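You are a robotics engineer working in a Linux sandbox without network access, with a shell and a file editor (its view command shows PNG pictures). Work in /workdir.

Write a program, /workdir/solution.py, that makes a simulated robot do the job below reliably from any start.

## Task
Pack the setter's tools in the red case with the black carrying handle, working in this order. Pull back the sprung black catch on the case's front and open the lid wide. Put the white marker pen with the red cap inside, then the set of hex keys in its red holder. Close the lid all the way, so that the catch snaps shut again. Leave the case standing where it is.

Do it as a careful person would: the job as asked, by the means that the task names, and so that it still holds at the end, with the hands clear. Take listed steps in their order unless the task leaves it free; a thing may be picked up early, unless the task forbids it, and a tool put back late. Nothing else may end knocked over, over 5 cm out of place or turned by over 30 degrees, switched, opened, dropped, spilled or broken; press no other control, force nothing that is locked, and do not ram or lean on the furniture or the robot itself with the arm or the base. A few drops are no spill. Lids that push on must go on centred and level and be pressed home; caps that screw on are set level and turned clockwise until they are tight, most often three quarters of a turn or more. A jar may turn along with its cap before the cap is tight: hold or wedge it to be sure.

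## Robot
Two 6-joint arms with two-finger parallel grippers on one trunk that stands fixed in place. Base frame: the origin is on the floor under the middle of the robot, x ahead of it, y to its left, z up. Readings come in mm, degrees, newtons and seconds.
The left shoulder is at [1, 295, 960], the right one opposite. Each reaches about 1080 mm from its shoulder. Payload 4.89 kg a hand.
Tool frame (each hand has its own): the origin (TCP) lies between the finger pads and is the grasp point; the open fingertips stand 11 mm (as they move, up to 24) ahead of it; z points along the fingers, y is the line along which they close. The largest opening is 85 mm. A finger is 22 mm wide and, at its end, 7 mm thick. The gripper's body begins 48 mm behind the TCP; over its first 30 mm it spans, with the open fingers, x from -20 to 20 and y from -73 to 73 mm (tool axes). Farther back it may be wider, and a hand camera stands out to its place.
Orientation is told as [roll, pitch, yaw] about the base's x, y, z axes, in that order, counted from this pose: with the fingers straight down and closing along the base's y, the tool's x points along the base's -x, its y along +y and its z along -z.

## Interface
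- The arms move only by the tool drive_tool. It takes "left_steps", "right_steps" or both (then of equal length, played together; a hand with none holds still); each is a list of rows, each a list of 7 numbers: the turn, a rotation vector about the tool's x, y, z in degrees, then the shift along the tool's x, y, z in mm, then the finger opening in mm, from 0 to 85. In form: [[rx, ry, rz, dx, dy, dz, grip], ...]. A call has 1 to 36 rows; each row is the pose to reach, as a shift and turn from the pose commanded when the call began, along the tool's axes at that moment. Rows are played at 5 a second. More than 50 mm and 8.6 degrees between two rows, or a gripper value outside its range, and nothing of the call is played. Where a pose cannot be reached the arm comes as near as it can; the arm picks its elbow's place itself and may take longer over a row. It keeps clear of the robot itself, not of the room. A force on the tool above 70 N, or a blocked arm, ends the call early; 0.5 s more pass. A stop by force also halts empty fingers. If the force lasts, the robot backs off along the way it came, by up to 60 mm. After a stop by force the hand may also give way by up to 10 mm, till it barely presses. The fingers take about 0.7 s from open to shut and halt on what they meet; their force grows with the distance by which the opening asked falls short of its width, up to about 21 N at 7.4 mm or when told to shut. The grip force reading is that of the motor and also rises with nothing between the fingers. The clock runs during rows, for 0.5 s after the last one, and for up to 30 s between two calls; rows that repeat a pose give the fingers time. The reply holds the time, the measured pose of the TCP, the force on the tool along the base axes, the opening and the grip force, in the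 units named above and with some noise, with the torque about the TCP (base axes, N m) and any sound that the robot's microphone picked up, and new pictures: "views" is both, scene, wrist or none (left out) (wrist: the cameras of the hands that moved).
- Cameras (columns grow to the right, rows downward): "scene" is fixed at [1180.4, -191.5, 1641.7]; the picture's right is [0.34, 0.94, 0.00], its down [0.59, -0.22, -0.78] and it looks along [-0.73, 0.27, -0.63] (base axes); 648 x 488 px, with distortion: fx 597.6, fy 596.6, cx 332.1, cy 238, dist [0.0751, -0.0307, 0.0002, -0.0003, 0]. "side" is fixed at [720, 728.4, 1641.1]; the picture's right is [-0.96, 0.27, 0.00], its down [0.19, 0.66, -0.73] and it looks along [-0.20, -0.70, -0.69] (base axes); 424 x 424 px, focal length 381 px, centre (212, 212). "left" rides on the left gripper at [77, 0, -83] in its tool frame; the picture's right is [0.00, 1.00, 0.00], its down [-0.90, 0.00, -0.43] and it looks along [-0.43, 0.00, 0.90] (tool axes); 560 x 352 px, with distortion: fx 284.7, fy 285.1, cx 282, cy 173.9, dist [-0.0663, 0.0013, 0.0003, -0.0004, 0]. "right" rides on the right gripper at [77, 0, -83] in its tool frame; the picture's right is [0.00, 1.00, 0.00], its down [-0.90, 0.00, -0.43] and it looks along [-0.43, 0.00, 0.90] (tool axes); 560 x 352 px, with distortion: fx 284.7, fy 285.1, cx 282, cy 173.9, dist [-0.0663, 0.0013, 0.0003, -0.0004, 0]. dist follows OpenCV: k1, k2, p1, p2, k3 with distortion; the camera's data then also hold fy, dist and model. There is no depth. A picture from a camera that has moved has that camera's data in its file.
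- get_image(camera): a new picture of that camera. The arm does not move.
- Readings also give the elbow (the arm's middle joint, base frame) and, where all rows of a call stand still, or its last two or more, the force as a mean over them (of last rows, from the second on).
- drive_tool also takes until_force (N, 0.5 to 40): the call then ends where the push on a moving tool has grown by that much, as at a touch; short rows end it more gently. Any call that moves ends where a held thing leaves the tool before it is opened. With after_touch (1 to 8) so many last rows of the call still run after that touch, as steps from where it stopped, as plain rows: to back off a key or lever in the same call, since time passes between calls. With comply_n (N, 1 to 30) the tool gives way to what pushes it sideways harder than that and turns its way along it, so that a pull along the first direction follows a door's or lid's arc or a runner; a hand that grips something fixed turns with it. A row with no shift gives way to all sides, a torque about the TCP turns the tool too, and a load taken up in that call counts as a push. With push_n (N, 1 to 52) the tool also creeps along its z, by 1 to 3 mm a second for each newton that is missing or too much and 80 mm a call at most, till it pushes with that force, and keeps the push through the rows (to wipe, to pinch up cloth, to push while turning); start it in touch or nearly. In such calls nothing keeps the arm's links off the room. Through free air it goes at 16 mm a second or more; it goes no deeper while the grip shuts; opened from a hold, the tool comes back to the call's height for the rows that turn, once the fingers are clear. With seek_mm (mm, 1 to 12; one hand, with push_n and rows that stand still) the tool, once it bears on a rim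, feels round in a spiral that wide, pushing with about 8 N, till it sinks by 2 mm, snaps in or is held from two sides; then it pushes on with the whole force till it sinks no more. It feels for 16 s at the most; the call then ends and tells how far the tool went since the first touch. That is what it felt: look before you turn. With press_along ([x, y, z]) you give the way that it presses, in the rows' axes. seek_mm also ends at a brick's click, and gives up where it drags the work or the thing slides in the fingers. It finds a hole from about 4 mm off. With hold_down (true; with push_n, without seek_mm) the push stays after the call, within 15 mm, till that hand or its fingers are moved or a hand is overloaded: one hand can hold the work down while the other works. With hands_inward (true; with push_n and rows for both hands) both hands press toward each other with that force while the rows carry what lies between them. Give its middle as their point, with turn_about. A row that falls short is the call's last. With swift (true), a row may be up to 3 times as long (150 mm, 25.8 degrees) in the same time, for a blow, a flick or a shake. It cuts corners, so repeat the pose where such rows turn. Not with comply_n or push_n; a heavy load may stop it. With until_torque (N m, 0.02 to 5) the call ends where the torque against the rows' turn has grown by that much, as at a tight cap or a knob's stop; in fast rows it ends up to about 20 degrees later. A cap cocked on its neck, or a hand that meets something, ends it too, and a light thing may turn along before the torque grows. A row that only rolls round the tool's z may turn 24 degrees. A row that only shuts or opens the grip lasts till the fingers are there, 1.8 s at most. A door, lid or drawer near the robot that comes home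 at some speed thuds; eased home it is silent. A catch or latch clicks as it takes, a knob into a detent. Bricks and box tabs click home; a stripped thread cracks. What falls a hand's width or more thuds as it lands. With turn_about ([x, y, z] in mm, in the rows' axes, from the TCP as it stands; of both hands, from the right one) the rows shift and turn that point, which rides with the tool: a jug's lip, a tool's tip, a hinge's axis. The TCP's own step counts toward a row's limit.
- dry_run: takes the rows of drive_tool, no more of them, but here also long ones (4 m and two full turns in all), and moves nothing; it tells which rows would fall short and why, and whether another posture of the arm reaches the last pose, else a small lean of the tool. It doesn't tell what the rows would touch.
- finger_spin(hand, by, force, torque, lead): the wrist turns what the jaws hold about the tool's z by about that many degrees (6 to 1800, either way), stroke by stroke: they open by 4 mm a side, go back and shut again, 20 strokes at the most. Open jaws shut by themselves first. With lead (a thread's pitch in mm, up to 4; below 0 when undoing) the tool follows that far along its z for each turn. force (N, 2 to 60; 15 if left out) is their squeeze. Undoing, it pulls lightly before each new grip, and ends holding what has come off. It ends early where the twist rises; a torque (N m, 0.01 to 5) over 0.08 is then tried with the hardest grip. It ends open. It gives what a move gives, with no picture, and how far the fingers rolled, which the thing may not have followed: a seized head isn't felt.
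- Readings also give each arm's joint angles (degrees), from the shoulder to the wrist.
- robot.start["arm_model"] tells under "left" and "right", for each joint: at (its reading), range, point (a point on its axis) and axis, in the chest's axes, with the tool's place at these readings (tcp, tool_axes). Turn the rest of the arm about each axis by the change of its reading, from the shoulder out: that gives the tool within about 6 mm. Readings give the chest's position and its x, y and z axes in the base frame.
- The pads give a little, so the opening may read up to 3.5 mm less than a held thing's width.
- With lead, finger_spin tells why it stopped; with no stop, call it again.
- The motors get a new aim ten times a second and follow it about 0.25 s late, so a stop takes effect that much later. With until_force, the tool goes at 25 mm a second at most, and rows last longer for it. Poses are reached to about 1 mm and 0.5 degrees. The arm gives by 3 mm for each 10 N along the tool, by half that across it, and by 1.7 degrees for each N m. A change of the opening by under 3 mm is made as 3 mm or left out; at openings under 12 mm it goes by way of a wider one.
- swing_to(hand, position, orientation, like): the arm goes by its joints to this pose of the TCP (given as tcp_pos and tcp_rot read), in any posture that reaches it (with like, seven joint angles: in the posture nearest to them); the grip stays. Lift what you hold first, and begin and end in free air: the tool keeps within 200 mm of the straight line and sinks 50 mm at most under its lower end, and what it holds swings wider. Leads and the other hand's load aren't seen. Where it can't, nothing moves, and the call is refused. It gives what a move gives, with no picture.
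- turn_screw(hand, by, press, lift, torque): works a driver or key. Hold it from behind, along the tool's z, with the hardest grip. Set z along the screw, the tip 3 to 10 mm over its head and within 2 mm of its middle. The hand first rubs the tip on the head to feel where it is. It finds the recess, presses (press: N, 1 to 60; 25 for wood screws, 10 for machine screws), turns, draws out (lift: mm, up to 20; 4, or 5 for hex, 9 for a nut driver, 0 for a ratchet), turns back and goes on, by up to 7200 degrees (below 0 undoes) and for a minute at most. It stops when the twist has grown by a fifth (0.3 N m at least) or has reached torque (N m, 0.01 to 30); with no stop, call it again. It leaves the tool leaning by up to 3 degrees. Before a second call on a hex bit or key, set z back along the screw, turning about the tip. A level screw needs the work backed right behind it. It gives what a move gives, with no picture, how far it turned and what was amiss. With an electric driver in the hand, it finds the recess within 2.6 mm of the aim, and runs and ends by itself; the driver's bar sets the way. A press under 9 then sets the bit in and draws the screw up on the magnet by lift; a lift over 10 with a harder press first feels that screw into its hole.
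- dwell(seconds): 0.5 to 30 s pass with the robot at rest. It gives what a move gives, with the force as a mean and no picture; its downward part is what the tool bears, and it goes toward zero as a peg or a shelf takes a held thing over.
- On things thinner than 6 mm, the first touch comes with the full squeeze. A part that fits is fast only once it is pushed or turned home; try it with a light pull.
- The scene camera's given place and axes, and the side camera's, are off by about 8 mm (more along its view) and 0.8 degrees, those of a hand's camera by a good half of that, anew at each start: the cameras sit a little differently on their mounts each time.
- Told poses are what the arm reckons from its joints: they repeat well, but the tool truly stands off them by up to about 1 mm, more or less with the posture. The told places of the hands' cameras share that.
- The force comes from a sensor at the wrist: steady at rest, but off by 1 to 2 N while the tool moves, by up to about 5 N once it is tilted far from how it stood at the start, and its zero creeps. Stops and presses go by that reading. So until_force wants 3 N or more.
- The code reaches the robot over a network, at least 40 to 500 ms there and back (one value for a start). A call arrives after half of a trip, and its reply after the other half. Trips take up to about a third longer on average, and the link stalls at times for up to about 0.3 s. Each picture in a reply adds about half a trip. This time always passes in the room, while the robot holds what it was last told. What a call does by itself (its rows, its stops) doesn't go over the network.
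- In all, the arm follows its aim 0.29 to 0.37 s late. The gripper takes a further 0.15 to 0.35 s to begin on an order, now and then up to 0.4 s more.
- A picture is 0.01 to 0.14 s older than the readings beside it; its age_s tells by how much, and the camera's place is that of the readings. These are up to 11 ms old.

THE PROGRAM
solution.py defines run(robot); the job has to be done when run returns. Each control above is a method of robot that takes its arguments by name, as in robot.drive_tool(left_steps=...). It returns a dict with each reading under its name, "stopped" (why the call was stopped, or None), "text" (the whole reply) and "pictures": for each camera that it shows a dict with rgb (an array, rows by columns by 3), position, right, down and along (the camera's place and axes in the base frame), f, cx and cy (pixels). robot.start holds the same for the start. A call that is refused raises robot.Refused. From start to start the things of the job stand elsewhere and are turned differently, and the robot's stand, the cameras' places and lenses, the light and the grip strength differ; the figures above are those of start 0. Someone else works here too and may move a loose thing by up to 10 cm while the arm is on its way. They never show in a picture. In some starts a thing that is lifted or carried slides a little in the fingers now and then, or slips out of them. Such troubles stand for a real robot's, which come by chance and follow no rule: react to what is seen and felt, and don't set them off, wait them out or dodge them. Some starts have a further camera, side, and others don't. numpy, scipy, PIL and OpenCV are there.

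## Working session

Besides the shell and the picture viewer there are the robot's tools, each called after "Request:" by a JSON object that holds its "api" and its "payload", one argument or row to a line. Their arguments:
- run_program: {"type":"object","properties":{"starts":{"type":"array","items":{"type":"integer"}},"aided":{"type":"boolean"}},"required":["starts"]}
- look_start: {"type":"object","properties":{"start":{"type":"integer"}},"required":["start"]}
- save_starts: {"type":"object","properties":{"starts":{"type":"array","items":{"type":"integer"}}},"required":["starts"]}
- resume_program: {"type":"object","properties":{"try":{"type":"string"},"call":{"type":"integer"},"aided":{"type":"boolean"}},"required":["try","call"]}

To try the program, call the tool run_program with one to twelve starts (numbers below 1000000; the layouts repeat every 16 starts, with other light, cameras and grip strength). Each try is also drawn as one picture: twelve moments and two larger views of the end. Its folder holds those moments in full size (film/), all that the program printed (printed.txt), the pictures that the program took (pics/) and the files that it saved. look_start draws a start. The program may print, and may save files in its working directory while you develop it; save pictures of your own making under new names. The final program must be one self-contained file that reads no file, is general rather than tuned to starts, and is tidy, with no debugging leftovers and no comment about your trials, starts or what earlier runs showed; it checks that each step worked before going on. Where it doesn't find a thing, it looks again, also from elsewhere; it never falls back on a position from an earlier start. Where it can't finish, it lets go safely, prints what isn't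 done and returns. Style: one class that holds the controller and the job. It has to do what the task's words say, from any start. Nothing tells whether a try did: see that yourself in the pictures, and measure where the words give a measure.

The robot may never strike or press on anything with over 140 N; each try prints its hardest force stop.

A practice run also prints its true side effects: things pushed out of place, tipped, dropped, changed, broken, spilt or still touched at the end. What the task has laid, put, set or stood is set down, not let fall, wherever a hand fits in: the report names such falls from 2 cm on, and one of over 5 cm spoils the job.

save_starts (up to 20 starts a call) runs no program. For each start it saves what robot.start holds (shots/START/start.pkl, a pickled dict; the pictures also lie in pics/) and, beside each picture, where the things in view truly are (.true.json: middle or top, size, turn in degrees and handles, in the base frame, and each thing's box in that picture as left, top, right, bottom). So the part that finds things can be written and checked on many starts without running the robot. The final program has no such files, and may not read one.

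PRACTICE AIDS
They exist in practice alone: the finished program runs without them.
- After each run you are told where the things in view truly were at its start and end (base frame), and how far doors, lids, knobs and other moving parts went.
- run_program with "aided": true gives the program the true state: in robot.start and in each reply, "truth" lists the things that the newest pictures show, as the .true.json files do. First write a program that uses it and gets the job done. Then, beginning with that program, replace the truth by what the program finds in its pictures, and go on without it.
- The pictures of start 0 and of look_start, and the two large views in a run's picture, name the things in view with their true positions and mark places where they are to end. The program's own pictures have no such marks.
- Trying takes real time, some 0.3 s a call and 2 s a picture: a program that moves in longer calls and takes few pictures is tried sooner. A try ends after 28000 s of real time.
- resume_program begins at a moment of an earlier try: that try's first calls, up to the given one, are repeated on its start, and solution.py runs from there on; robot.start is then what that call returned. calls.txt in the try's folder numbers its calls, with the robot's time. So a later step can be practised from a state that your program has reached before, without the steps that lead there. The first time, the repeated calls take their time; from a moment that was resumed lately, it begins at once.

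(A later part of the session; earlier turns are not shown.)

Request:
{"api": "run_program", "payload": {
  "starts": [2012,2013,2014,2015,2016,2017,2018,2019,2020,2021,2022,2023]
}}

```text
start 2012: the program ran to its end; ended at 335 s after 157 calls; force stops 0; side effects: none; picture: runs/036_start2012/film.png
truly, at the start (base frame, mm): tip case lid middle [756.0, 115.0, 1026.0], turned to -0.0 degrees (shut 0.0, open 100.0); marker pen middle [754.0, 296.0, 829.0], turned 5.0 degrees; welding tip case middle [758.0, 115.0, 983.0], turned -65.0 degrees; hex key set middle [701.0, -263.0, 834.0], turned -60.0 degrees; tip case catch middle [685.0, 82.0, 1003.0], turned to -0.0 degrees (shut 0.0, open 40.0)
truly, at the end (base frame, mm): tip case lid middle [754.0, 113.0, 1026.0], turned to -0.0 degrees (shut 0.0, open 100.0); marker pen middle [740.0, 140.0, 962.0], turned -25.0 degrees; welding tip case middle [756.0, 113.0, 983.0], turned -65.0 degrees; hex key set middle [773.0, 71.0, 968.0], turned -25.0 degrees; tip case catch middle [683.0, 80.0, 1003.0], turned to -0.0 degrees (shut 0.0, open 40.0); round table power switch middle [881.0, 402.0, 872.0], turned to 0.0 degrees (shut 0.0, open 90.0); round table index button middle [881.0, 341.0, 865.0], slid to -0.0 (shut 0.0, open 4.0); bare studded flange middle [885.0, -315.0, 837.0], turned -98.0 degrees; taped carton middle [750.0, 100.0, 885.0], turned -90.0 degrees
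truly, parts that move: tip case lid turns from 0 (shut) to 100 (open) degrees: -0 at the start, -0 to 100 on the way, -0 at the end; tip case catch turns from 0 (shut) to 40 (open) degrees: -0 at the start, -0 to 38.4 on the way, -0 at the end; round table index button slides from 0 (shut) to 4 (open) mm: -0 at the start, -0 to -0 on the way, -0 at the end; round table power switch turns from 0 (shut) to 90 (open) degrees: 0 at the start, 0 to 0 on the way, 0 at the end; gauge plunger slides from 0 (shut) to 70 (open) mm: 0 at the start, 0 to 0 on the way, 0 at the end; scale power button slides from 0 (shut) to 4 (open) mm: -0 at the start, -0 to -0 on the way, -0 at the end; first press button slides from 0 (shut) to 4 (open) mm: -0 at the start, -0 to -0 on the way, -0 at the end; reset button slides from 0 (shut) to 4 (open) mm: -0 at the start, -0 to -0 on the way, -0 at the end
Trouble packing the hex key set: the hex key set slipped out of the fingers.
Trouble packing the hex key set: the hex key set slipped out of the fingers.
Done: both tools are in the case and its catch is shut.

start 2013: the program ran to its end; ended at 242 s after 100 calls; force stops 0; side effects: none; picture: runs/036_start2013/film.png
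truly, at the start (base frame, mm): tip case lid middle [693.0, 16.0, 1026.0], turned to -0.0 degrees (shut 0.0, open 100.0); marker pen middle [697.0, 403.0, 829.0], turned 12.0 degrees; welding tip case middle [695.0, 16.0, 983.0], turned -72.0 degrees; hex key set middle [725.0, -407.0, 834.0], turned -109.0 degrees; tip case catch middle [619.0, -9.0, 1003.0], turned to -0.0 degrees (shut 0.0, open 40.0)
truly, at the end (base frame, mm): tip case lid middle [691.0, 15.0, 1026.0], turned to -0.0 degrees (shut 0.0, open 100.0); marker pen middle [681.0, 42.0, 963.0], turned -33.0 degrees; welding tip case middle [693.0, 16.0, 983.0], turned -72.0 degrees; hex key set middle [702.0, -34.0, 968.0], turned 147.0 degrees; tip case catch middle [617.0, -9.0, 1003.0], turned to -0.0 degrees (shut 0.0, open 40.0); round table power switch middle [831.0, 302.0, 872.0], turned to 0.0 degrees (shut 0.0, open 90.0); round table index button middle [831.0, 241.0, 865.0], slid to -0.0 (shut 0.0, open 4.0)
truly, parts that move: tip case lid turns from 0 (shut) to 100 (open) degrees: -0 at the start, -0 to 100 on the way, -0 at the end; tip case catch turns from 0 (shut) to 40 (open) degrees: -0 at the start, -0 to 37.3 on the way, -0 at the end; round table power switch turns from 0 (shut) to 90 (open) degrees: 0 at the start, 0 to 0 on the way, 0 at the end; round table index button slides from 0 (shut) to 4 (open) mm: -0 at the start, -0 to -0 on the way, -0 at the end; gauge plunger slides from 0 (shut) to 70 (open) mm: 0 at the start, 0 to 0 on the way, 0 at the end; small round table turns from 0 (shut) to 360 (open) degrees: -0 at the start, -0 to -0 on the way, -0 at the end; first press button slides from 0 (shut) to 4 (open) mm: -0 at the start, -0 to -0 on the way, -0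 at the end; reset button slides from 0 (shut) to 4 (open) mm: -0 at the start, -0 to -0 on the way, -0 at the end
Done: both tools are in the case and its catch is shut.

start 2014: the program ran to its end; ended at 231 s after 100 calls; force stops 0; side effects: none; picture: runs/036_start2014/film.png
truly, at the start (base frame, mm): tip case lid middle [669.0, 50.0, 1026.0], turned to -0.0 degrees (shut 0.0, open 100.0); marker pen middle [623.0, 458.0, 829.0], turned 103.0 degrees; welding tip case middle [671.0, 50.0, 983.0], turned -60.0 degrees; hex key set middle [576.0, -373.0, 834.0], turned -41.0 degrees; tip case catch middle [602.0, 10.0, 1003.0], turned to -0.0 degrees (shut 0.0, open 40.0)
truly, at the end (base frame, mm): tip case lid middle [667.0, 48.0, 1026.0], turned to -0.0 degrees (shut 0.0, open 100.0); marker pen middle [650.0, 79.0, 963.0], turned 159.0 degrees; welding tip case middle [669.0, 49.0, 983.0], turned -61.0 degrees; hex key set middle [684.0, 7.0, 968.0], turned -11.0 degrees; tip case catch middle [599.0, 10.0, 1003.0], turned to -0.0 degrees (shut 0.0, open 40.0); round table power switch middle [831.0, 352.0, 872.0], turned to 0.0 degrees (shut 0.0, open 90.0); round table index button middle [831.0, 291.0, 865.0], slid to -0.0 (shut 0.0, open 4.0)
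truly, parts that move: tip case lid turns from 0 (shut) to 100 (open) degrees: -0 at the start, -0 to 100 on the way, -0 at the end; tip case catch turns from 0 (shut) to 40 (open) degrees: -0 at the start, -0 to 36.1 on the way, -0 at the end; round table power switch turns from 0 (shut) to 90 (open) degrees: 0 at the start, 0 to 0 on the way, 0 at the end; round table index button slides from 0 (shut) to 4 (open) mm: -0 at the start, -0 to -0 on the way, -0 at the end; gauge plunger slides from 0 (shut) to 70 (open) mm: 0 at the start, 0 to 0 on the way, 0 at the end; small round table turns from 0 (shut) to 360 (open) degrees: -0 at the start, -0 to -0 on the way, -0 at the end; upper bench drawer slides from 0 (shut) to 360 (open) mm: 0 at the start, 0 to 0 on the way, 0 at the end; first press button slides from 0 (shut) to 4 (open) mm: -0 at the start, -0 to -0 on the way, -0 at the end
Done: both tools are in the case and its catch is shut.

start 2015: the program ran to its end; ended at 224 s after 100 calls; force stops 0; side effects: none; picture: runs/036_start2015/film.png
truly, at the start (base frame, mm): tip case lid middle [546.0, 24.0, 1026.0], turned to -0.0 degrees (shut 0.0, open 100.0); marker pen middle [536.0, 374.0, 829.0], turned 145.0 degrees; welding tip case middle [548.0, 24.0, 983.0], turned -114.0 degrees; hex key set middle [551.0, -235.0, 834.0], turned -153.0 degrees; tip case catch middle [475.0, 55.0, 1003.0], turned to -0.0 degrees (shut 0.0, open 40.0)
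truly, at the end (base frame, mm): tip case lid middle [542.0, 25.0, 1026.0], turned to -0.0 degrees (shut 0.0, open 100.0); marker pen middle [553.0, 54.0, 963.0], turned -153.0 degrees; welding tip case middle [543.0, 24.0, 983.0], turned -113.0 degrees; hex key set middle [530.0, -22.0, 968.0], turned -163.0 degrees; tip case catch middle [470.0, 55.0, 1003.0], turned to -0.0 degrees (shut 0.0, open 40.0); round table power switch middle [731.0, 302.0, 872.0], turned to 0.0 degrees (shut 0.0, open 90.0)
truly, parts that move: tip case lid turns from 0 (shut) to 100 (open) degrees: -0 at the start, -0 to 100 on the way, -0 at the end; tip case catch turns from 0 (shut) to 40 (open) degrees: -0 at the start, -0 to 36.2 on the way, -0 at the end; round table power switch turns from 0 (shut) to 90 (open) degrees: 0 at the start, 0 to 0 on the way, 0 at the end; round table index button slides from 0 (shut) to 4 (open) mm: -0 at the start, -0 to -0 on the way, -0 at the end; gauge plunger slides from 0 (shut) to 70 (open) mm: 0 at the start, 0 to 0 on the way, 0 at the end; small round table turns from 0 (shut) to 360 (open) degrees: -0 at the start, -0 to -0 on the way, -0 at the end; upper bench drawer slides from 0 (shut) to 360 (open) mm: 0 at the start, 0 to 0 on the way, 0 at the end; first press button slides from 0 (shut) to 4 (open) mm: -0 at the start, -0 to -0 on the way, -0 at the end
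Done: both tools are in the case and its catch is shut.

start 2016: the program ran to its end; ended at 284 s after 127 calls; force stops 0; side effects: none; picture: runs/036_start2016/film.png
truly, at the start (base frame, mm): tip case lid middle [632.0, 13.0, 1026.0], turned to -0.0 degrees (shut 0.0, open 100.0); marker pen middle [669.0, 386.0, 829.0], turned -163.0 degrees; welding tip case middle [633.0, 12.0, 983.0], turned -128.0 degrees; hex key set middle [469.0, -300.0, 834.0], turned -154.0 degrees; tip case catch middle [570.0, 61.0, 1003.0], turned to -0.0 degrees (shut 0.0, open 40.0)
truly, at the end (base frame, mm): tip case lid middle [629.0, 16.0, 1026.0], turned to -0.0 degrees (shut 0.0, open 100.0); marker pen middle [645.0, 48.0, 963.0], turned -167.0 degrees; welding tip case middle [630.0, 16.0, 983.0], turned -128.0 degrees; hex key set middle [607.0, -21.0, 968.0], turned -168.0 degrees; tip case catch middle [566.0, 64.0, 1003.0], turned to -0.0 degrees (shut 0.0, open 40.0); round table power switch middle [781.0, 302.0, 872.0], turned to 0.0 degrees (shut 0.0, open 90.0); round table index button middle [781.0, 241.0, 865.0], slid to -0.0 (shut 0.0, open 4.0)
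truly, parts that move: tip case lid turns from 0 (shut) to 100 (open) degrees: -0 at the start, -0 to 100 on the way, -0 at the end; tip case catch turns from 0 (shut) to 40 (open) degrees: -0 at the start, -0 to 38.2 on the way, -0 at the end; round table power switch turns from 0 (shut) to 90 (open) degrees: 0 at the start, 0 to 0 on the way, 0 at the end; round table index button slides from 0 (shut) to 4 (open) mm: -0 at the start, -0 to -0 on the way, -0 at the end; gauge plunger slides from 0 (shut) to 70 (open) mm: 0 at the start, 0 to 0 on the way, 0 at the end; small round table turns from 0 (shut) to 360 (open) degrees: -0 at the start, -0 to -0 on the way, -0 at the end; scale power button slides from 0 (shut) to 4 (open) mm: -0 at the start, -0 to -0 on the way, -0 at the end; upper bench drawer slides from 0 (shut) to 360 (open) mm: 0 at the start, 0 to 0 on the way, 0 at the end
Trouble packing the marker pen: the marker pen sits badly in the fingers.
Done: both tools are in the case and its catch is shut.

start 2017: the program ran to its end; ended at 294 s after 129 calls; force stops 0; side effects: none; picture: runs/036_start2017/film.png
truly, at the start (base frame, mm): tip case lid middle [694.0, 53.0, 1026.0], turned to -0.0 degrees (shut 0.0, open 100.0); marker pen middle [695.0, 254.0, 829.0], turned 26.0 degrees; welding tip case middle [696.0, 53.0, 983.0], turned -98.0 degrees; hex key set middle [662.0, -542.0, 834.0], turned 63.0 degrees; tip case catch middle [617.0, 64.0, 1003.0], turned to -0.0 degrees (shut 0.0, open 40.0)
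truly, at the end (base frame, mm): tip case lid middle [690.0, 54.0, 1026.0], turned to -0.0 degrees (shut 0.0, open 100.0); marker pen middle [693.0, 80.0, 964.0], turned 42.0 degrees; welding tip case middle [692.0, 54.0, 983.0], turned -98.0 degrees; hex key set middle [689.0, 6.0, 968.0], turned 43.0 degrees; tip case catch middle [612.0, 64.0, 1003.0], turned to -0.0 degrees (shut 0.0, open 40.0); round table power switch middle [831.0, 302.0, 872.0], turned to 0.0 degrees (shut 0.0, open 90.0); round table index button middle [831.0, 241.0, 865.0], slid to -0.0 (shut 0.0, open 4.0)
truly, parts that move: tip case lid turns from 0 (shut) to 100 (open) degrees: -0 at the start, -0 to 100 on the way, -0 at the end; tip case catch turns from 0 (shut) to 40 (open) degrees: -0 at the start, -0 to 37.7 on the way, -0 at the end; round table power switch turns from 0 (shut) to 90 (open) degrees: 0 at the start, 0 to 0 on the way, 0 at the end; round table index button slides from 0 (shut) to 4 (open) mm: -0 at the start, -0 to -0 on the way, -0 at the end; gauge plunger slides from 0 (shut) to 70 (open) mm: 0 at the start, 0 to 0 on the way, 0 at the end; scale tare button slides from 0 (shut) to 4 (open) mm: -0 at the start, -0 to -0 on the way, -0 at the end; scale power button slides from 0 (shut) to 4 (open) mm: -0 at the start, -0 to -0 on the way, -0 at the end; small round table turns from 0 (shut) to 360 (open) degrees: -0 at the start, -0 to -0 on the way, -0 at the end
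Trouble packing the marker pen: the marker pen slipped out of the fingers.
Done: both tools are in the case and its catch is shut.

start 2018: the program ran to its end; ended at 408 s after 158 calls; force stops 0; side effects: none; picture: runs/036_start2018/film.png
truly, at the start (base frame, mm): tip case lid middle [673.0, 59.0, 1026.0], turned to -0.0 degrees (shut 0.0, open 100.0); marker pen middle [677.0, 383.0, 829.0], turned -68.0 degrees; welding tip case middle [675.0, 59.0, 983.0], turned -104.0 degrees; hex key set middle [463.0, -341.0, 834.0], turned 65.0 degrees; tip case catch middle [597.0, 78.0, 1003.0], turned to -0.0 degrees (shut 0.0, open 40.0); taped carton middle [650.0, 0.0, 885.0], turned -90.0 degrees
truly, at the end (base frame, mm): tip case lid middle [670.0, 61.0, 1026.0], turned to -0.0 degrees (shut 0.0, open 100.0); marker pen middle [678.0, 86.0, 963.0], turned 36.0 degrees; welding tip case middle [672.0, 61.0, 983.0], turned -104.0 degrees; hex key set middle [668.0, 13.0, 968.0], turned 36.0 degrees; tip case catch middle [594.0, 80.0, 1003.0], turned to -0.0 degrees (shut 0.0, open 40.0); round table power switch middle [781.0, 302.0, 872.0], turned to 0.0 degrees (shut 0.0, open 90.0); round table index button middle [781.0, 241.0, 865.0], slid to -0.0 (shut 0.0, open 4.0); steel flange middle [837.0, 525.0, 891.0], turned -90.0 degrees; bare studded flange middle [785.0, -415.0, 837.0], turned -98.0 degrees
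truly, parts that move: tip case lid turns from 0 (shut) to 100 (open) degrees: -0 at the start, -0 to 100 on the way, -0 at the end; tip case catch turns from 0 (shut) to 40 (open) degrees: -0 at the start, -0 to 34.4 on the way, -0 at the end; round table power switch turns from 0 (shut) to 90 (open) degrees: 0 at the start, 0 to 0 on the way, 0 at the end; round table index button slides from 0 (shut) to 4 (open) mm: -0 at the start, -0 to -0 on the way, -0 at the end; gauge plunger slides from 0 (shut) to 70 (open) mm: 0 at the start, 0 to 0 on the way, 0 at the end; small round table turns from 0 (shut) to 360 (open) degrees: -0 at the start, -0 to -0 on the way, -0 at the end; upper bench drawer slides from 0 (shut) to 360 (open) mm: 0 at the start, 0 to 0 on the way, 0 at the end; lower bench drawer slides from 0 (shut) to 360 (open) mm: 0 at the start, 0 to 0 on the way, 0 at the end
Trouble packing the hex key set: the hex key set slipped out of the fingers.
Trouble packing the hex key set: the hex key set slipped out of the fingers.
Done: both tools are in the case and its catch is shut.

start 2019: the program ran to its end; ended at 239 s after 100 calls; force stops 0; side effects: none; picture: runs/036_start2019/film.png
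truly, at the start (base frame, mm): tip case lid middle [644.0, -96.0, 1026.0], turned to -0.0 degrees (shut 0.0, open 100.0); marker pen middle [652.0, 298.0, 829.0], turned 86.0 degrees; welding tip case middle [646.0, -96.0, 983.0], turned -112.0 degrees; hex key set middle [475.0, -264.0, 834.0], turned -6.0 degrees; tip case catch middle [572.0, -67.0, 1003.0], turned to -0.0 degrees (shut 0.0, open 40.0); taped carton middle [650.0, -50.0, 885.0], turned -90.0 degrees
truly, at the end (base frame, mm): tip case lid middle [641.0, -95.0, 1026.0], turned to -0.0 degrees (shut 0.0, open 100.0); marker pen middle [653.0, -67.0, 963.0], turned 29.0 degrees; welding tip case middle [642.0, -96.0, 983.0], turned -111.0 degrees; hex key set middle [630.0, -139.0, 968.0], turned 29.0 degrees; tip case catch middle [568.0, -68.0, 1003.0], turned to -0.0 degrees (shut 0.0, open 40.0); round table power switch middle [781.0, 252.0, 872.0], turned to 0.0 degrees (shut 0.0, open 90.0); round table index button middle [781.0, 191.0, 865.0], slid to -0.0 (shut 0.0, open 4.0)
truly, parts that move: tip case lid turns from 0 (shut) to 100 (open) degrees: -0 at the start, -0 to 100 on the way, -0 at the end; tip case catch turns from 0 (shut) to 40 (open) degrees: -0 at the start, -0 to 31.2 on the way, -0 at the end; round table power switch turns from 0 (shut) to 90 (open) degrees: 0 at the start, 0 to 0 on the way, 0 at the end; round table index button slides from 0 (shut) to 4 (open) mm: -0 at the start, -0 to -0 on the way, -0 at the end; gauge plunger slides from 0 (shut) to 70 (open) mm: 0 at the start, 0 to 0 on the way, 0 at the end; upper bench drawer slides from 0 (shut) to 360 (open) mm: 0 at the start, 0 to 0 on the way, 0 at the end; lower bench drawer slides from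 0 (shut) to 360 (open) mm: 0 at the start, 0 to 0 on the way, 0 at the end; first press button slides from 0 (shut) to 4 (open) mm: -0 at the start, -0 to -0 on the way, -0 at the end
Done: both tools are in the case and its catch is shut.

start 2020: the program ran to its end; ended at 247 s after 100 calls; force stops 0; side effects: none; picture: runs/036_start2020/film.png
truly, at the start (base frame, mm): tip case lid middle [616.0, -31.0, 1026.0], turned to -0.0 degrees (shut 0.0, open 100.0); marker pen middle [600.0, 373.0, 829.0], turned -100.0 degrees; welding tip case middle [618.0, -31.0, 983.0], turned -75.0 degrees; hex key set middle [619.0, -414.0, 834.0], turned 12.0 degrees; tip case catch middle [541.0, -52.0, 1003.0], turned to -0.0 degrees (shut 0.0, open 40.0); taped carton middle [650.0, 0.0, 885.0], turned -90.0 degrees
truly, at the end (base frame, mm): tip case lid middle [614.0, -32.0, 1026.0], turned to -0.0 degrees (shut 0.0, open 100.0); marker pen middle [607.0, 1.0, 963.0], turned 145.0 degrees; welding tip case middle [616.0, -31.0, 983.0], turned -75.0 degrees; hex key set middle [620.0, -76.0, 968.0], turned -26.0 degrees; tip case catch middle [539.0, -52.0, 1003.0], turned to -0.0 degrees (shut 0.0, open 40.0); round table power switch middle [781.0, 302.0, 872.0], turned to 0.0 degrees (shut 0.0, open 90.0); round table index button middle [781.0, 241.0, 865.0], slid to -0.0 (shut 0.0, open 4.0)
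truly, parts that move: tip case lid turns from 0 (shut) to 100 (open) degrees: -0 at the start, -0 to 100 on the way, -0 at the end; tip case catch turns from 0 (shut) to 40 (open) degrees: -0 at the start, -0 to 39.6 on the way, -0 at the end; round table power switch turns from 0 (shut) to 90 (open) degrees: 0 at the start, 0 to 0 on the way, 0 at the end; round table index button slides from 0 (shut) to 4 (open) mm: -0 at the start, -0 to -0 on the way, -0 at the end; gauge plunger slides from 0 (shut) to 70 (open) mm: 0 at the start, 0 to 0 on the way, 0 at the end; small round table turns from 0 (shut) to 360 (open) degrees: -0 at the start, -0 to -0 on the way, -0 at the end; first press button slides from 0 (shut) to 4 (open) mm: -0 at the start, -0 to -0 on the way, -0 at the end; reset button slides from 0 (shut) to 4 (open) mm: -0 at the start, -0 to -0 on the way, -0 at the end
Done: both tools are in the case and its catch is shut.

start 2021: the program ran to its end; ended at 283 s after 128 calls; force stops 0; side effects: none; picture: runs/036_start2021/film.png
truly, at the start (base frame, mm): tip case lid middle [624.0, -15.0, 1026.0], turned to -0.0 degrees (shut 0.0, open 100.0); marker pen middle [581.0, 311.0, 829.0], turned 46.0 degrees; welding tip case middle [625.0, -14.0, 983.0], turned -49.0 degrees; hex key set middle [605.0, -487.0, 834.0], turned 23.0 degrees; tip case catch middle [564.0, -66.0, 1003.0], turned to -0.0 degrees (shut 0.0, open 40.0)
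truly, at the end (base frame, mm): tip case lid middle [621.0, -17.0, 1026.0], turned to -0.0 degrees (shut 0.0, open 100.0); marker pen middle [600.0, 5.0, 963.0], turned -9.0 degrees; welding tip case middle [622.0, -16.0, 983.0], turned -49.0 degrees; hex key set middle [644.0, -56.0, 968.0], turned 0.0 degrees; tip case catch middle [562.0, -69.0, 1003.0], turned to -0.0 degrees (shut 0.0, open 40.0); round table power switch middle [781.0, 302.0, 872.0], turned to 0.0 degrees (shut 0.0, open 90.0); round table index button middle [781.0, 241.0, 865.0], slid to -0.0 (shut 0.0, open 4.0)
truly, parts that move: tip case lid turns from 0 (shut) to 100 (open) degrees: -0 at the start, -0 to 100 on the way, -0 at the end; tip case catch turns from 0 (shut) to 40 (open) degrees: -0 at the start, -0 to 37.7 on the way, -0 at the end; round table power switch turns from 0 (shut) to 90 (open) degrees: 0 at the start, 0 to 0 on the way, 0 at the end; round table index button slides from 0 (shut) to 4 (open) mm: -0 at the start, -0 to -0 on the way, -0 at the end; gauge plunger slides from 0 (shut) to 70 (open) mm: 0 at the start, 0 to 0 on the way, 0 at the end; first press button slides from 0 (shut) to 4 (open) mm: -0 at the start, -0 to -0 on the way, -0 at the end; reset button slides from 0 (shut) to 4 (open) mm: -0 at the start, -0 to -0 on the way, -0 at the end; jog button slides from 0 (shut) to 4 (open) mm: -0 at the start, -0 to -0 on the way, -0 at the end
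Trouble packing the hex key set: the hex key set slipped out of the fingers.
Done: both tools are in the case and its catch is shut.

start 2022: the program ran to its end; ended at 306 s after 128 calls; force stops 0; side effects: none; picture: runs/036_start2022/film.png
truly, at the start (base frame, mm): tip case lid middle [662.0, 17.0, 1026.0], turned to -0.0 degrees (shut 0.0, open 100.0); marker pen middle [666.0, 334.0, 829.0], turned -23.0 degrees; welding tip case middle [664.0, 17.0, 983.0], turned -79.0 degrees; hex key set middle [515.0, -305.0, 834.0], turned -164.0 degrees; tip case catch middle [585.0, 2.0, 1003.0], turned to -0.0 degrees (shut 0.0, open 40.0); taped carton middle [650.0, 0.0, 885.0], turned -90.0 degrees
truly, at the end (base frame, mm): tip case lid middle [660.0, 17.0, 1026.0], turned to -0.0 degrees (shut 0.0, open 100.0); marker pen middle [655.0, 47.0, 963.0], turned -40.0 degrees; welding tip case middle [662.0, 18.0, 983.0], turned -80.0 degrees; hex key set middle [662.0, -30.0, 968.0], turned 149.0 degrees; tip case catch middle [583.0, 4.0, 1003.0], turned to -0.0 degrees (shut 0.0, open 40.0); round table power switch middle [781.0, 302.0, 872.0], turned to 0.0 degrees (shut 0.0, open 90.0); round table index button middle [781.0, 241.0, 865.0], slid to -0.0 (shut 0.0, open 4.0); bare studded flange middle [785.0, -415.0, 837.0], turned -98.0 degrees; steel flange middle [837.0, 525.0, 891.0], turned -90.0 degrees
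truly, parts that move: tip case lid turns from 0 (shut) to 100 (open) degrees: -0 at the start, -0 to 100 on the way, -0 at the end; tip case catch turns from 0 (shut) to 40 (open) degrees: -0 at the start, -0 to 38.3 on the way, -0 at the end; round table power switch turns from 0 (shut) to 90 (open) degrees: 0 at the start, 0 to 0 on the way, 0 at the end; round table index button slides from 0 (shut) to 4 (open) mm: -0 at the start, -0 to -0 on the way, -0 at the end; gauge plunger slides from 0 (shut) to 70 (open) mm: 0 at the start, 0 to 0 on the way, 0 at the end; small round table turns from 0 (shut) to 360 (open) degrees: -0 at the start, -0 to -0 on the way, -0 at the end; upper bench drawer slides from 0 (shut) to 360 (open) mm: 0 at the start, 0 to 0 on the way, 0 at the end; first press button slides from 0 (shut) to 4 (open) mm: -0 at the start, -0 to -0 on the way, -0 at the end
Trouble packing the hex key set: the hex key set slipped out of the fingers.
Done: both tools are in the case and its catch is shut.

start 2023: the program ran to its end; ended at 277 s after 123 calls; force stops 0; side effects: none; picture: runs/036_start2023/film.png
truly, at the start (base frame, mm): tip case lid middle [535.0, 67.0, 1026.0], turned to -0.0 degrees (shut 0.0, open 100.0); marker pen middle [544.0, 235.0, 829.0], turned 30.0 degrees; welding tip case middle [537.0, 67.0, 983.0], turned -95.0 degrees; hex key set middle [524.0, -325.0, 834.0], turned 12.0 degrees; tip case catch middle [457.0, 74.0, 1003.0], turned to -0.0 degrees (shut 0.0, open 40.0)
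truly, at the end (base frame, mm): tip case lid middle [532.0, 67.0, 1026.0], turned to -0.0 degrees (shut 0.0, open 100.0); marker pen middle [534.0, 74.0, 963.0], turned 45.0 degrees; welding tip case middle [534.0, 67.0, 983.0], turned -95.0 degrees; hex key set middle [543.0, 15.0, 968.0], turned 45.0 degrees; tip case catch middle [454.0, 74.0, 1003.0], turned to -0.0 degrees (shut 0.0, open 40.0)
truly, parts that move: tip case lid turns from 0 (shut) to 100 (open) degrees: -0 at the start, -0 to 100 on the way, -0 at the end; tip case catch turns from 0 (shut) to 40 (open) degrees: -0 at the start, -0 to 38.7 on the way, -0 at the end; round table power switch turns from 0 (shut) to 90 (open) degrees: 0 at the start, 0 to 0 on the way, 0 at the end; round table index button slides from 0 (shut) to 4 (open) mm: -0 at the start, -0 to -0 on the way, -0 at the end; scale power button slides from 0 (shut) to 4 (open) mm: -0 at the start, -0 to -0 on the way, -0 at the end; small round table turns from 0 (shut) to 360 (open) degrees: -0 at the start, -0 to -0 on the way, -0 at the end; upper bench drawer slides from 0 (shut) to 360 (open) mm: 0 at the start, 0 to 0 on the way, 0 at the end; first press button slides from 0 (shut) to 4 (open) mm: -0 at the start, -0 to -0 on the way, -0 at the end
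Trouble packing the marker pen: the marker pen has been moved.
Done: both tools are in the case and its catch is shut.
```

```bash
cd /workdir && cmp solution.py dev/main_v9.py && echo same && wc -l solution.py && ls runs | tail -15 && grep -n -i -E "debug|truth|start ?[0-9]|trial|open\(|imwrite" solution.py | head -20
```

```text
same
1423 solution.py
035_start244
035_start246
035_start247
036_start2012
036_start2013
036_start2014
036_start2015
036_start2016
036_start2017
036_start2018
036_start2019
036_start2020
036_start2021
036_start2022
036_start2023
```

View /workdir/runs/036_start2012/film.png

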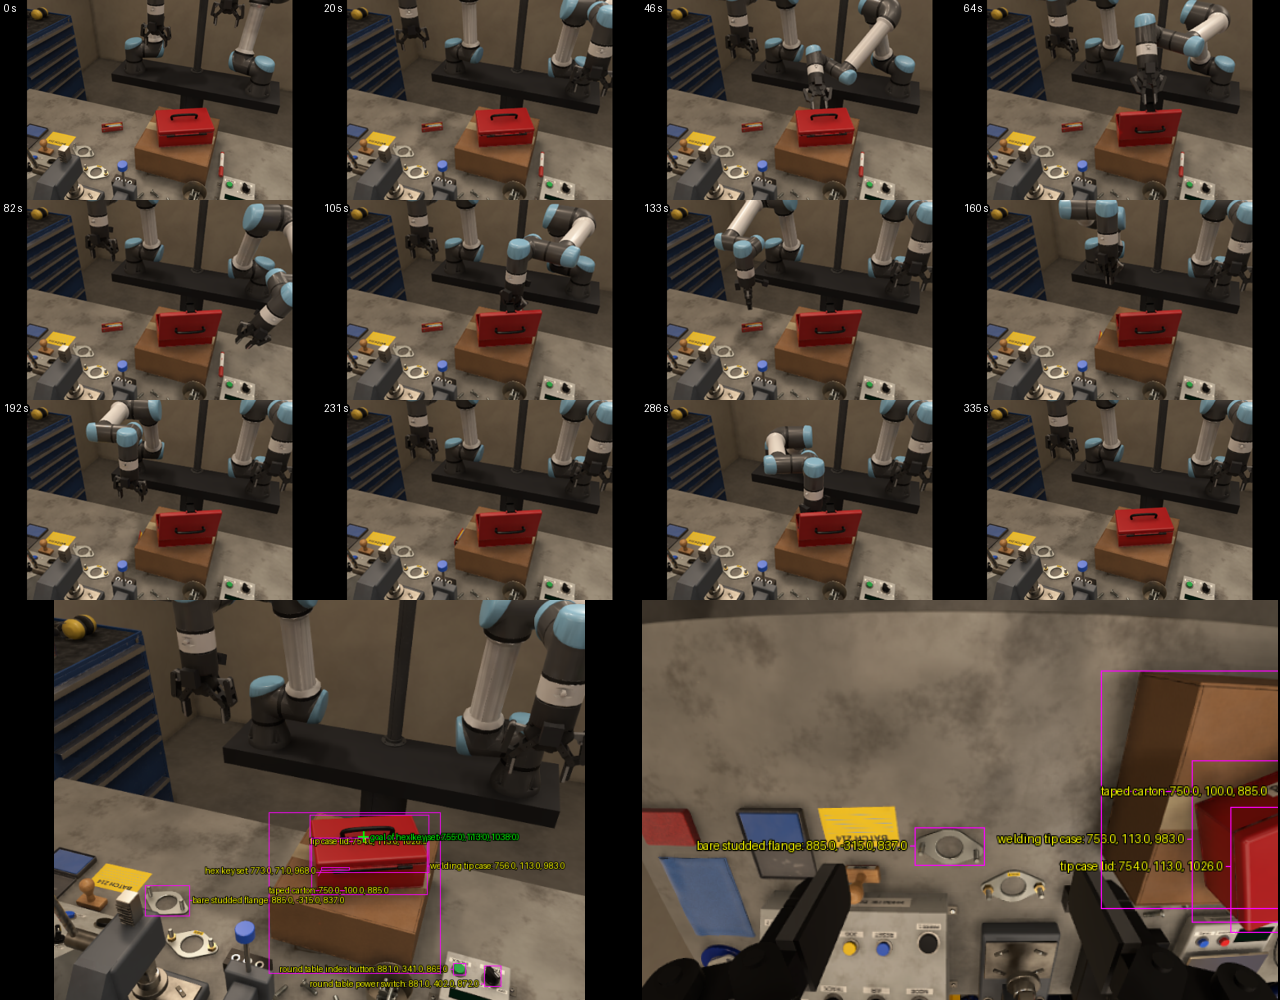

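Request:
{"api": "run_program", "payload": {
  "starts": [2024,2025,2026,2027]
}}

```text
start 2024: the program ran to its end; ended at 229 s after 100 calls; force stops 0; side effects: none; picture: runs/037_start2024/film.png
truly, at the start (base frame, mm): tip case lid middle [640.0, -76.0, 1026.0], turned to -0.0 degrees (shut 0.0, open 100.0); marker pen middle [628.0, 213.0, 829.0], turned 129.0 degrees; welding tip case middle [642.0, -77.0, 983.0], turned -113.0 degrees; hex key set middle [686.0, -442.0, 834.0], turned 136.0 degrees; tip case catch middle [569.0, -45.0, 1003.0], turned to -0.0 degrees (shut 0.0, open 40.0)
truly, at the end (base frame, mm): tip case lid middle [637.0, -77.0, 1026.0], turned to -0.0 degrees (shut 0.0, open 100.0); marker pen middle [646.0, -51.0, 963.0], turned -153.0 degrees; welding tip case middle [639.0, -78.0, 983.0], turned -113.0 degrees; hex key set middle [623.0, -122.0, 968.0], turned -153.0 degrees; tip case catch middle [565.0, -46.0, 1003.0], turned to -0.0 degrees (shut 0.0, open 40.0); round table power switch middle [831.0, 252.0, 872.0], turned to 0.0 degrees (shut 0.0, open 90.0)
truly, parts that move: tip case lid turns from 0 (shut) to 100 (open) degrees: -0 at the start, -0 to 100 on the way, -0 at the end; tip case catch turns from 0 (shut) to 40 (open) degrees: -0 at the start, -0 to 37.6 on the way, -0 at the end; round table power switch turns from 0 (shut) to 90 (open) degrees: 0 at the start, 0 to 0 on the way, 0 at the end; round table index button slides from 0 (shut) to 4 (open) mm: -0 at the start, -0 to -0 on the way, -0 at the end; gauge plunger slides from 0 (shut) to 70 (open) mm: 0 at the start, 0 to 0 on the way, 0 at the end; first press button slides from 0 (shut) to 4 (open)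 mm: -0 at the start, -0 to -0 on the way, -0 at the end; reset button slides from 0 (shut) to 4 (open) mm: -0 at the start, -0 to -0 on the way, -0 at the end; upper bench drawer slides from 0 (shut) to 360 (open) mm: 0 at the start, 0 to 0 on the way, 0 at the end
Done: both tools are in the case and its catch is shut.

start 2025: the program ran to its end; ended at 351 s after 154 calls; force stops 0; side effects: none; picture: runs/037_start2025/film.png
truly, at the start (base frame, mm): tip case lid middle [693.0, 56.0, 1026.0], turned to -0.0 degrees (shut 0.0, open 100.0); marker pen middle [683.0, 409.0, 829.0], turned -167.0 degrees; welding tip case middle [695.0, 56.0, 983.0], turned -93.0 degrees; hex key set middle [625.0, -536.0, 834.0], turned -63.0 degrees; tip case catch middle [615.0, 60.0, 1003.0], turned to -0.0 degrees (shut 0.0, open 40.0)
truly, at the end (base frame, mm): tip case lid middle [690.0, 56.0, 1026.0], turned to -0.0 degrees (shut 0.0, open 100.0); marker pen middle [675.0, 109.0, 962.0], turned -133.0 degrees; welding tip case middle [692.0, 56.0, 983.0], turned -93.0 degrees; hex key set middle [692.0, 7.0, 968.0], turned -143.0 degrees; tip case catch middle [612.0, 60.0, 1003.0], turned to -0.0 degrees (shut 0.0, open 40.0); round table power switch middle [831.0, 302.0, 872.0], turned to 0.0 degrees (shut 0.0, open 90.0); round table index button middle [831.0, 241.0, 865.0], slid to -0.0 (shut 0.0, open 4.0)
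truly, parts that move: tip case lid turns from 0 (shut) to 100 (open) degrees: -0 at the start, -0 to 100 on the way, -0 at the end; tip case catch turns from 0 (shut) to 40 (open) degrees: -0 at the start, -0 to 38.3 on the way, -0 at the end; round table power switch turns from 0 (shut) to 90 (open) degrees: 0 at the start, 0 to 0 on the way, 0 at the end; round table index button slides from 0 (shut) to 4 (open) mm: -0 at the start, -0 to -0 on the way, -0 at the end; gauge plunger slides from 0 (shut) to 70 (open) mm: 0 at the start, 0 to 0 on the way, 0 at the end; small round table turns from 0 (shut) to 360 (open) degrees: -0 at the start, -0 to -0 on the way, -0 at the end; scale power button slides from 0 (shut) to 4 (open) mm: -0 at the start, -0 to -0 on the way, -0 at the end; reset button slides from 0 (shut) to 4 (open) mm: -0 at the start, -0 to -0 on the way, -0 at the end
Trouble packing the marker pen: the marker pen has been moved.
Trouble packing the hex key set: the hex key set slipped out of the fingers.
Done: both tools are in the case and its catch is shut.

start 2026: the program ran to its end; ended at 245 s after 100 calls; force stops 0; side effects: none; picture: runs/037_start2026/film.png
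truly, at the start (base frame, mm): tip case lid middle [612.0, 26.0, 1026.0], turned to -0.0 degrees (shut 0.0, open 100.0); marker pen middle [598.0, 374.0, 829.0], turned -56.0 degrees; welding tip case middle [614.0, 26.0, 983.0], turned -106.0 degrees; hex key set middle [554.0, -430.0, 834.0], turned 114.0 degrees; tip case catch middle [537.0, 47.0, 1003.0], turned to -0.0 degrees (shut 0.0, open 40.0); taped carton middle [650.0, 0.0, 885.0], turned -90.0 degrees
truly, at the end (base frame, mm): tip case lid middle [610.0, 26.0, 1026.0], turned to -0.0 degrees (shut 0.0, open 100.0); marker pen middle [618.0, 55.0, 963.0], turned 34.0 degrees; welding tip case middle [611.0, 25.0, 983.0], turned -105.0 degrees; hex key set middle [602.0, -17.0, 968.0], turned -145.0 degrees; tip case catch middle [534.0, 46.0, 1003.0], turned to -0.0 degrees (shut 0.0, open 40.0); round table power switch middle [781.0, 302.0, 872.0], turned to 0.0 degrees (shut 0.0, open 90.0); round table index button middle [781.0, 241.0, 865.0], slid to -0.0 (shut 0.0, open 4.0)
truly, parts that move: tip case lid turns from 0 (shut) to 100 (open) degrees: -0 at the start, -0 to 100 on the way, -0 at the end; tip case catch turns from 0 (shut) to 40 (open) degrees: -0 at the start, -0 to 38.1 on the way, -0 at the end; round table power switch turns from 0 (shut) to 90 (open) degrees: 0 at the start, 0 to 0 on the way, 0 at the end; round table index button slides from 0 (shut) to 4 (open) mm: -0 at the start, -0 to -0 on the way, -0 at the end; gauge plunger slides from 0 (shut) to 70 (open) mm: 0 at the start, 0 to 0 on the way, 0 at the end; small round table turns from 0 (shut) to 360 (open) degrees: -0 at the start, -0 to -0 on the way, -0 at the end; scale power button slides from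 0 (shut) to 4 (open) mm: -0 at the start, -0 to -0 on the way, -0 at the end; upper bench drawer slides from 0 (shut) to 360 (open) mm: 0 at the start, 0 to 0 on the way, 0 at the end
Done: both tools are in the case and its catch is shut.

start 2027: the program ran to its end; ended at 275 s after 128 calls; force stops 0; side effects: none; picture: runs/037_start2027/film.png
truly, at the start (base frame, mm): tip case lid middle [646.0, 49.0, 1026.0], turned to -0.0 degrees (shut 0.0, open 100.0); marker pen middle [660.0, 256.0, 829.0], turned 144.0 degrees; welding tip case middle [647.0, 48.0, 983.0], turned -132.0 degrees; hex key set middle [674.0, -362.0, 834.0], turned -175.0 degrees; tip case catch middle [587.0, 102.0, 1003.0], turned to -0.0 degrees (shut 0.0, open 40.0); taped carton middle [650.0, 0.0, 885.0], turned -90.0 degrees; round table power switch middle [781.0, 302.0, 872.0], turned to 0.0 degrees (shut 0.0, open 90.0); round table index button middle [781.0, 241.0, 865.0], slid to -0.0 (shut 0.0, open 4.0)
truly, at the end (base frame, mm): tip case lid middle [643.0, 50.0, 1026.0], turned to -0.0 degrees (shut 0.0, open 100.0); marker pen middle [659.0, 75.0, 962.0], turned -172.0 degrees; welding tip case middle [644.0, 49.0, 983.0], turned -132.0 degrees; hex key set middle [620.0, 15.0, 968.0], turned -172.0 degrees; tip case catch middle [584.0, 102.0, 1003.0], turned to -0.0 degrees (shut 0.0, open 40.0); round table power switch middle [781.0, 302.0, 872.0], turned to 0.0 degrees (shut 0.0, open 90.0); round table index button middle [781.0, 241.0, 865.0], slid to -0.0 (shut 0.0, open 4.0)
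truly, parts that move: tip case lid turns from 0 (shut) to 100 (open) degrees: -0 at the start, -0 to 100 on the way, -0 at the end; tip case catch turns from 0 (shut) to 40 (open) degrees: -0 at the start, -0 to 38.7 on the way, -0 at the end; round table power switch turns from 0 (shut) to 90 (open) degrees: 0 at the start, 0 to 0 on the way, 0 at the end; round table index button slides from 0 (shut) to 4 (open) mm: -0 at the start, -0 to -0 on the way, -0 at the end; gauge plunger slides from 0 (shut) to 70 (open) mm: 0 at the start, 0 to 0 on the way, 0 at the end; scale power button slides from 0 (shut) to 4 (open) mm: -0 at the start, -0 to -0 on the way, -0 at the end; first press button slides from 0 (shut) to 4 (open) mm: -0 at the start, -0 to -0 on the way, -0 at the end; reset button slides from 0 (shut) to 4 (open) mm: -0 at the start, -0 to -0 on the way, -0 at the end
Trouble packing the marker pen: the marker pen slipped out of the fingers.
Done: both tools are in the case and its catch is shut.
```

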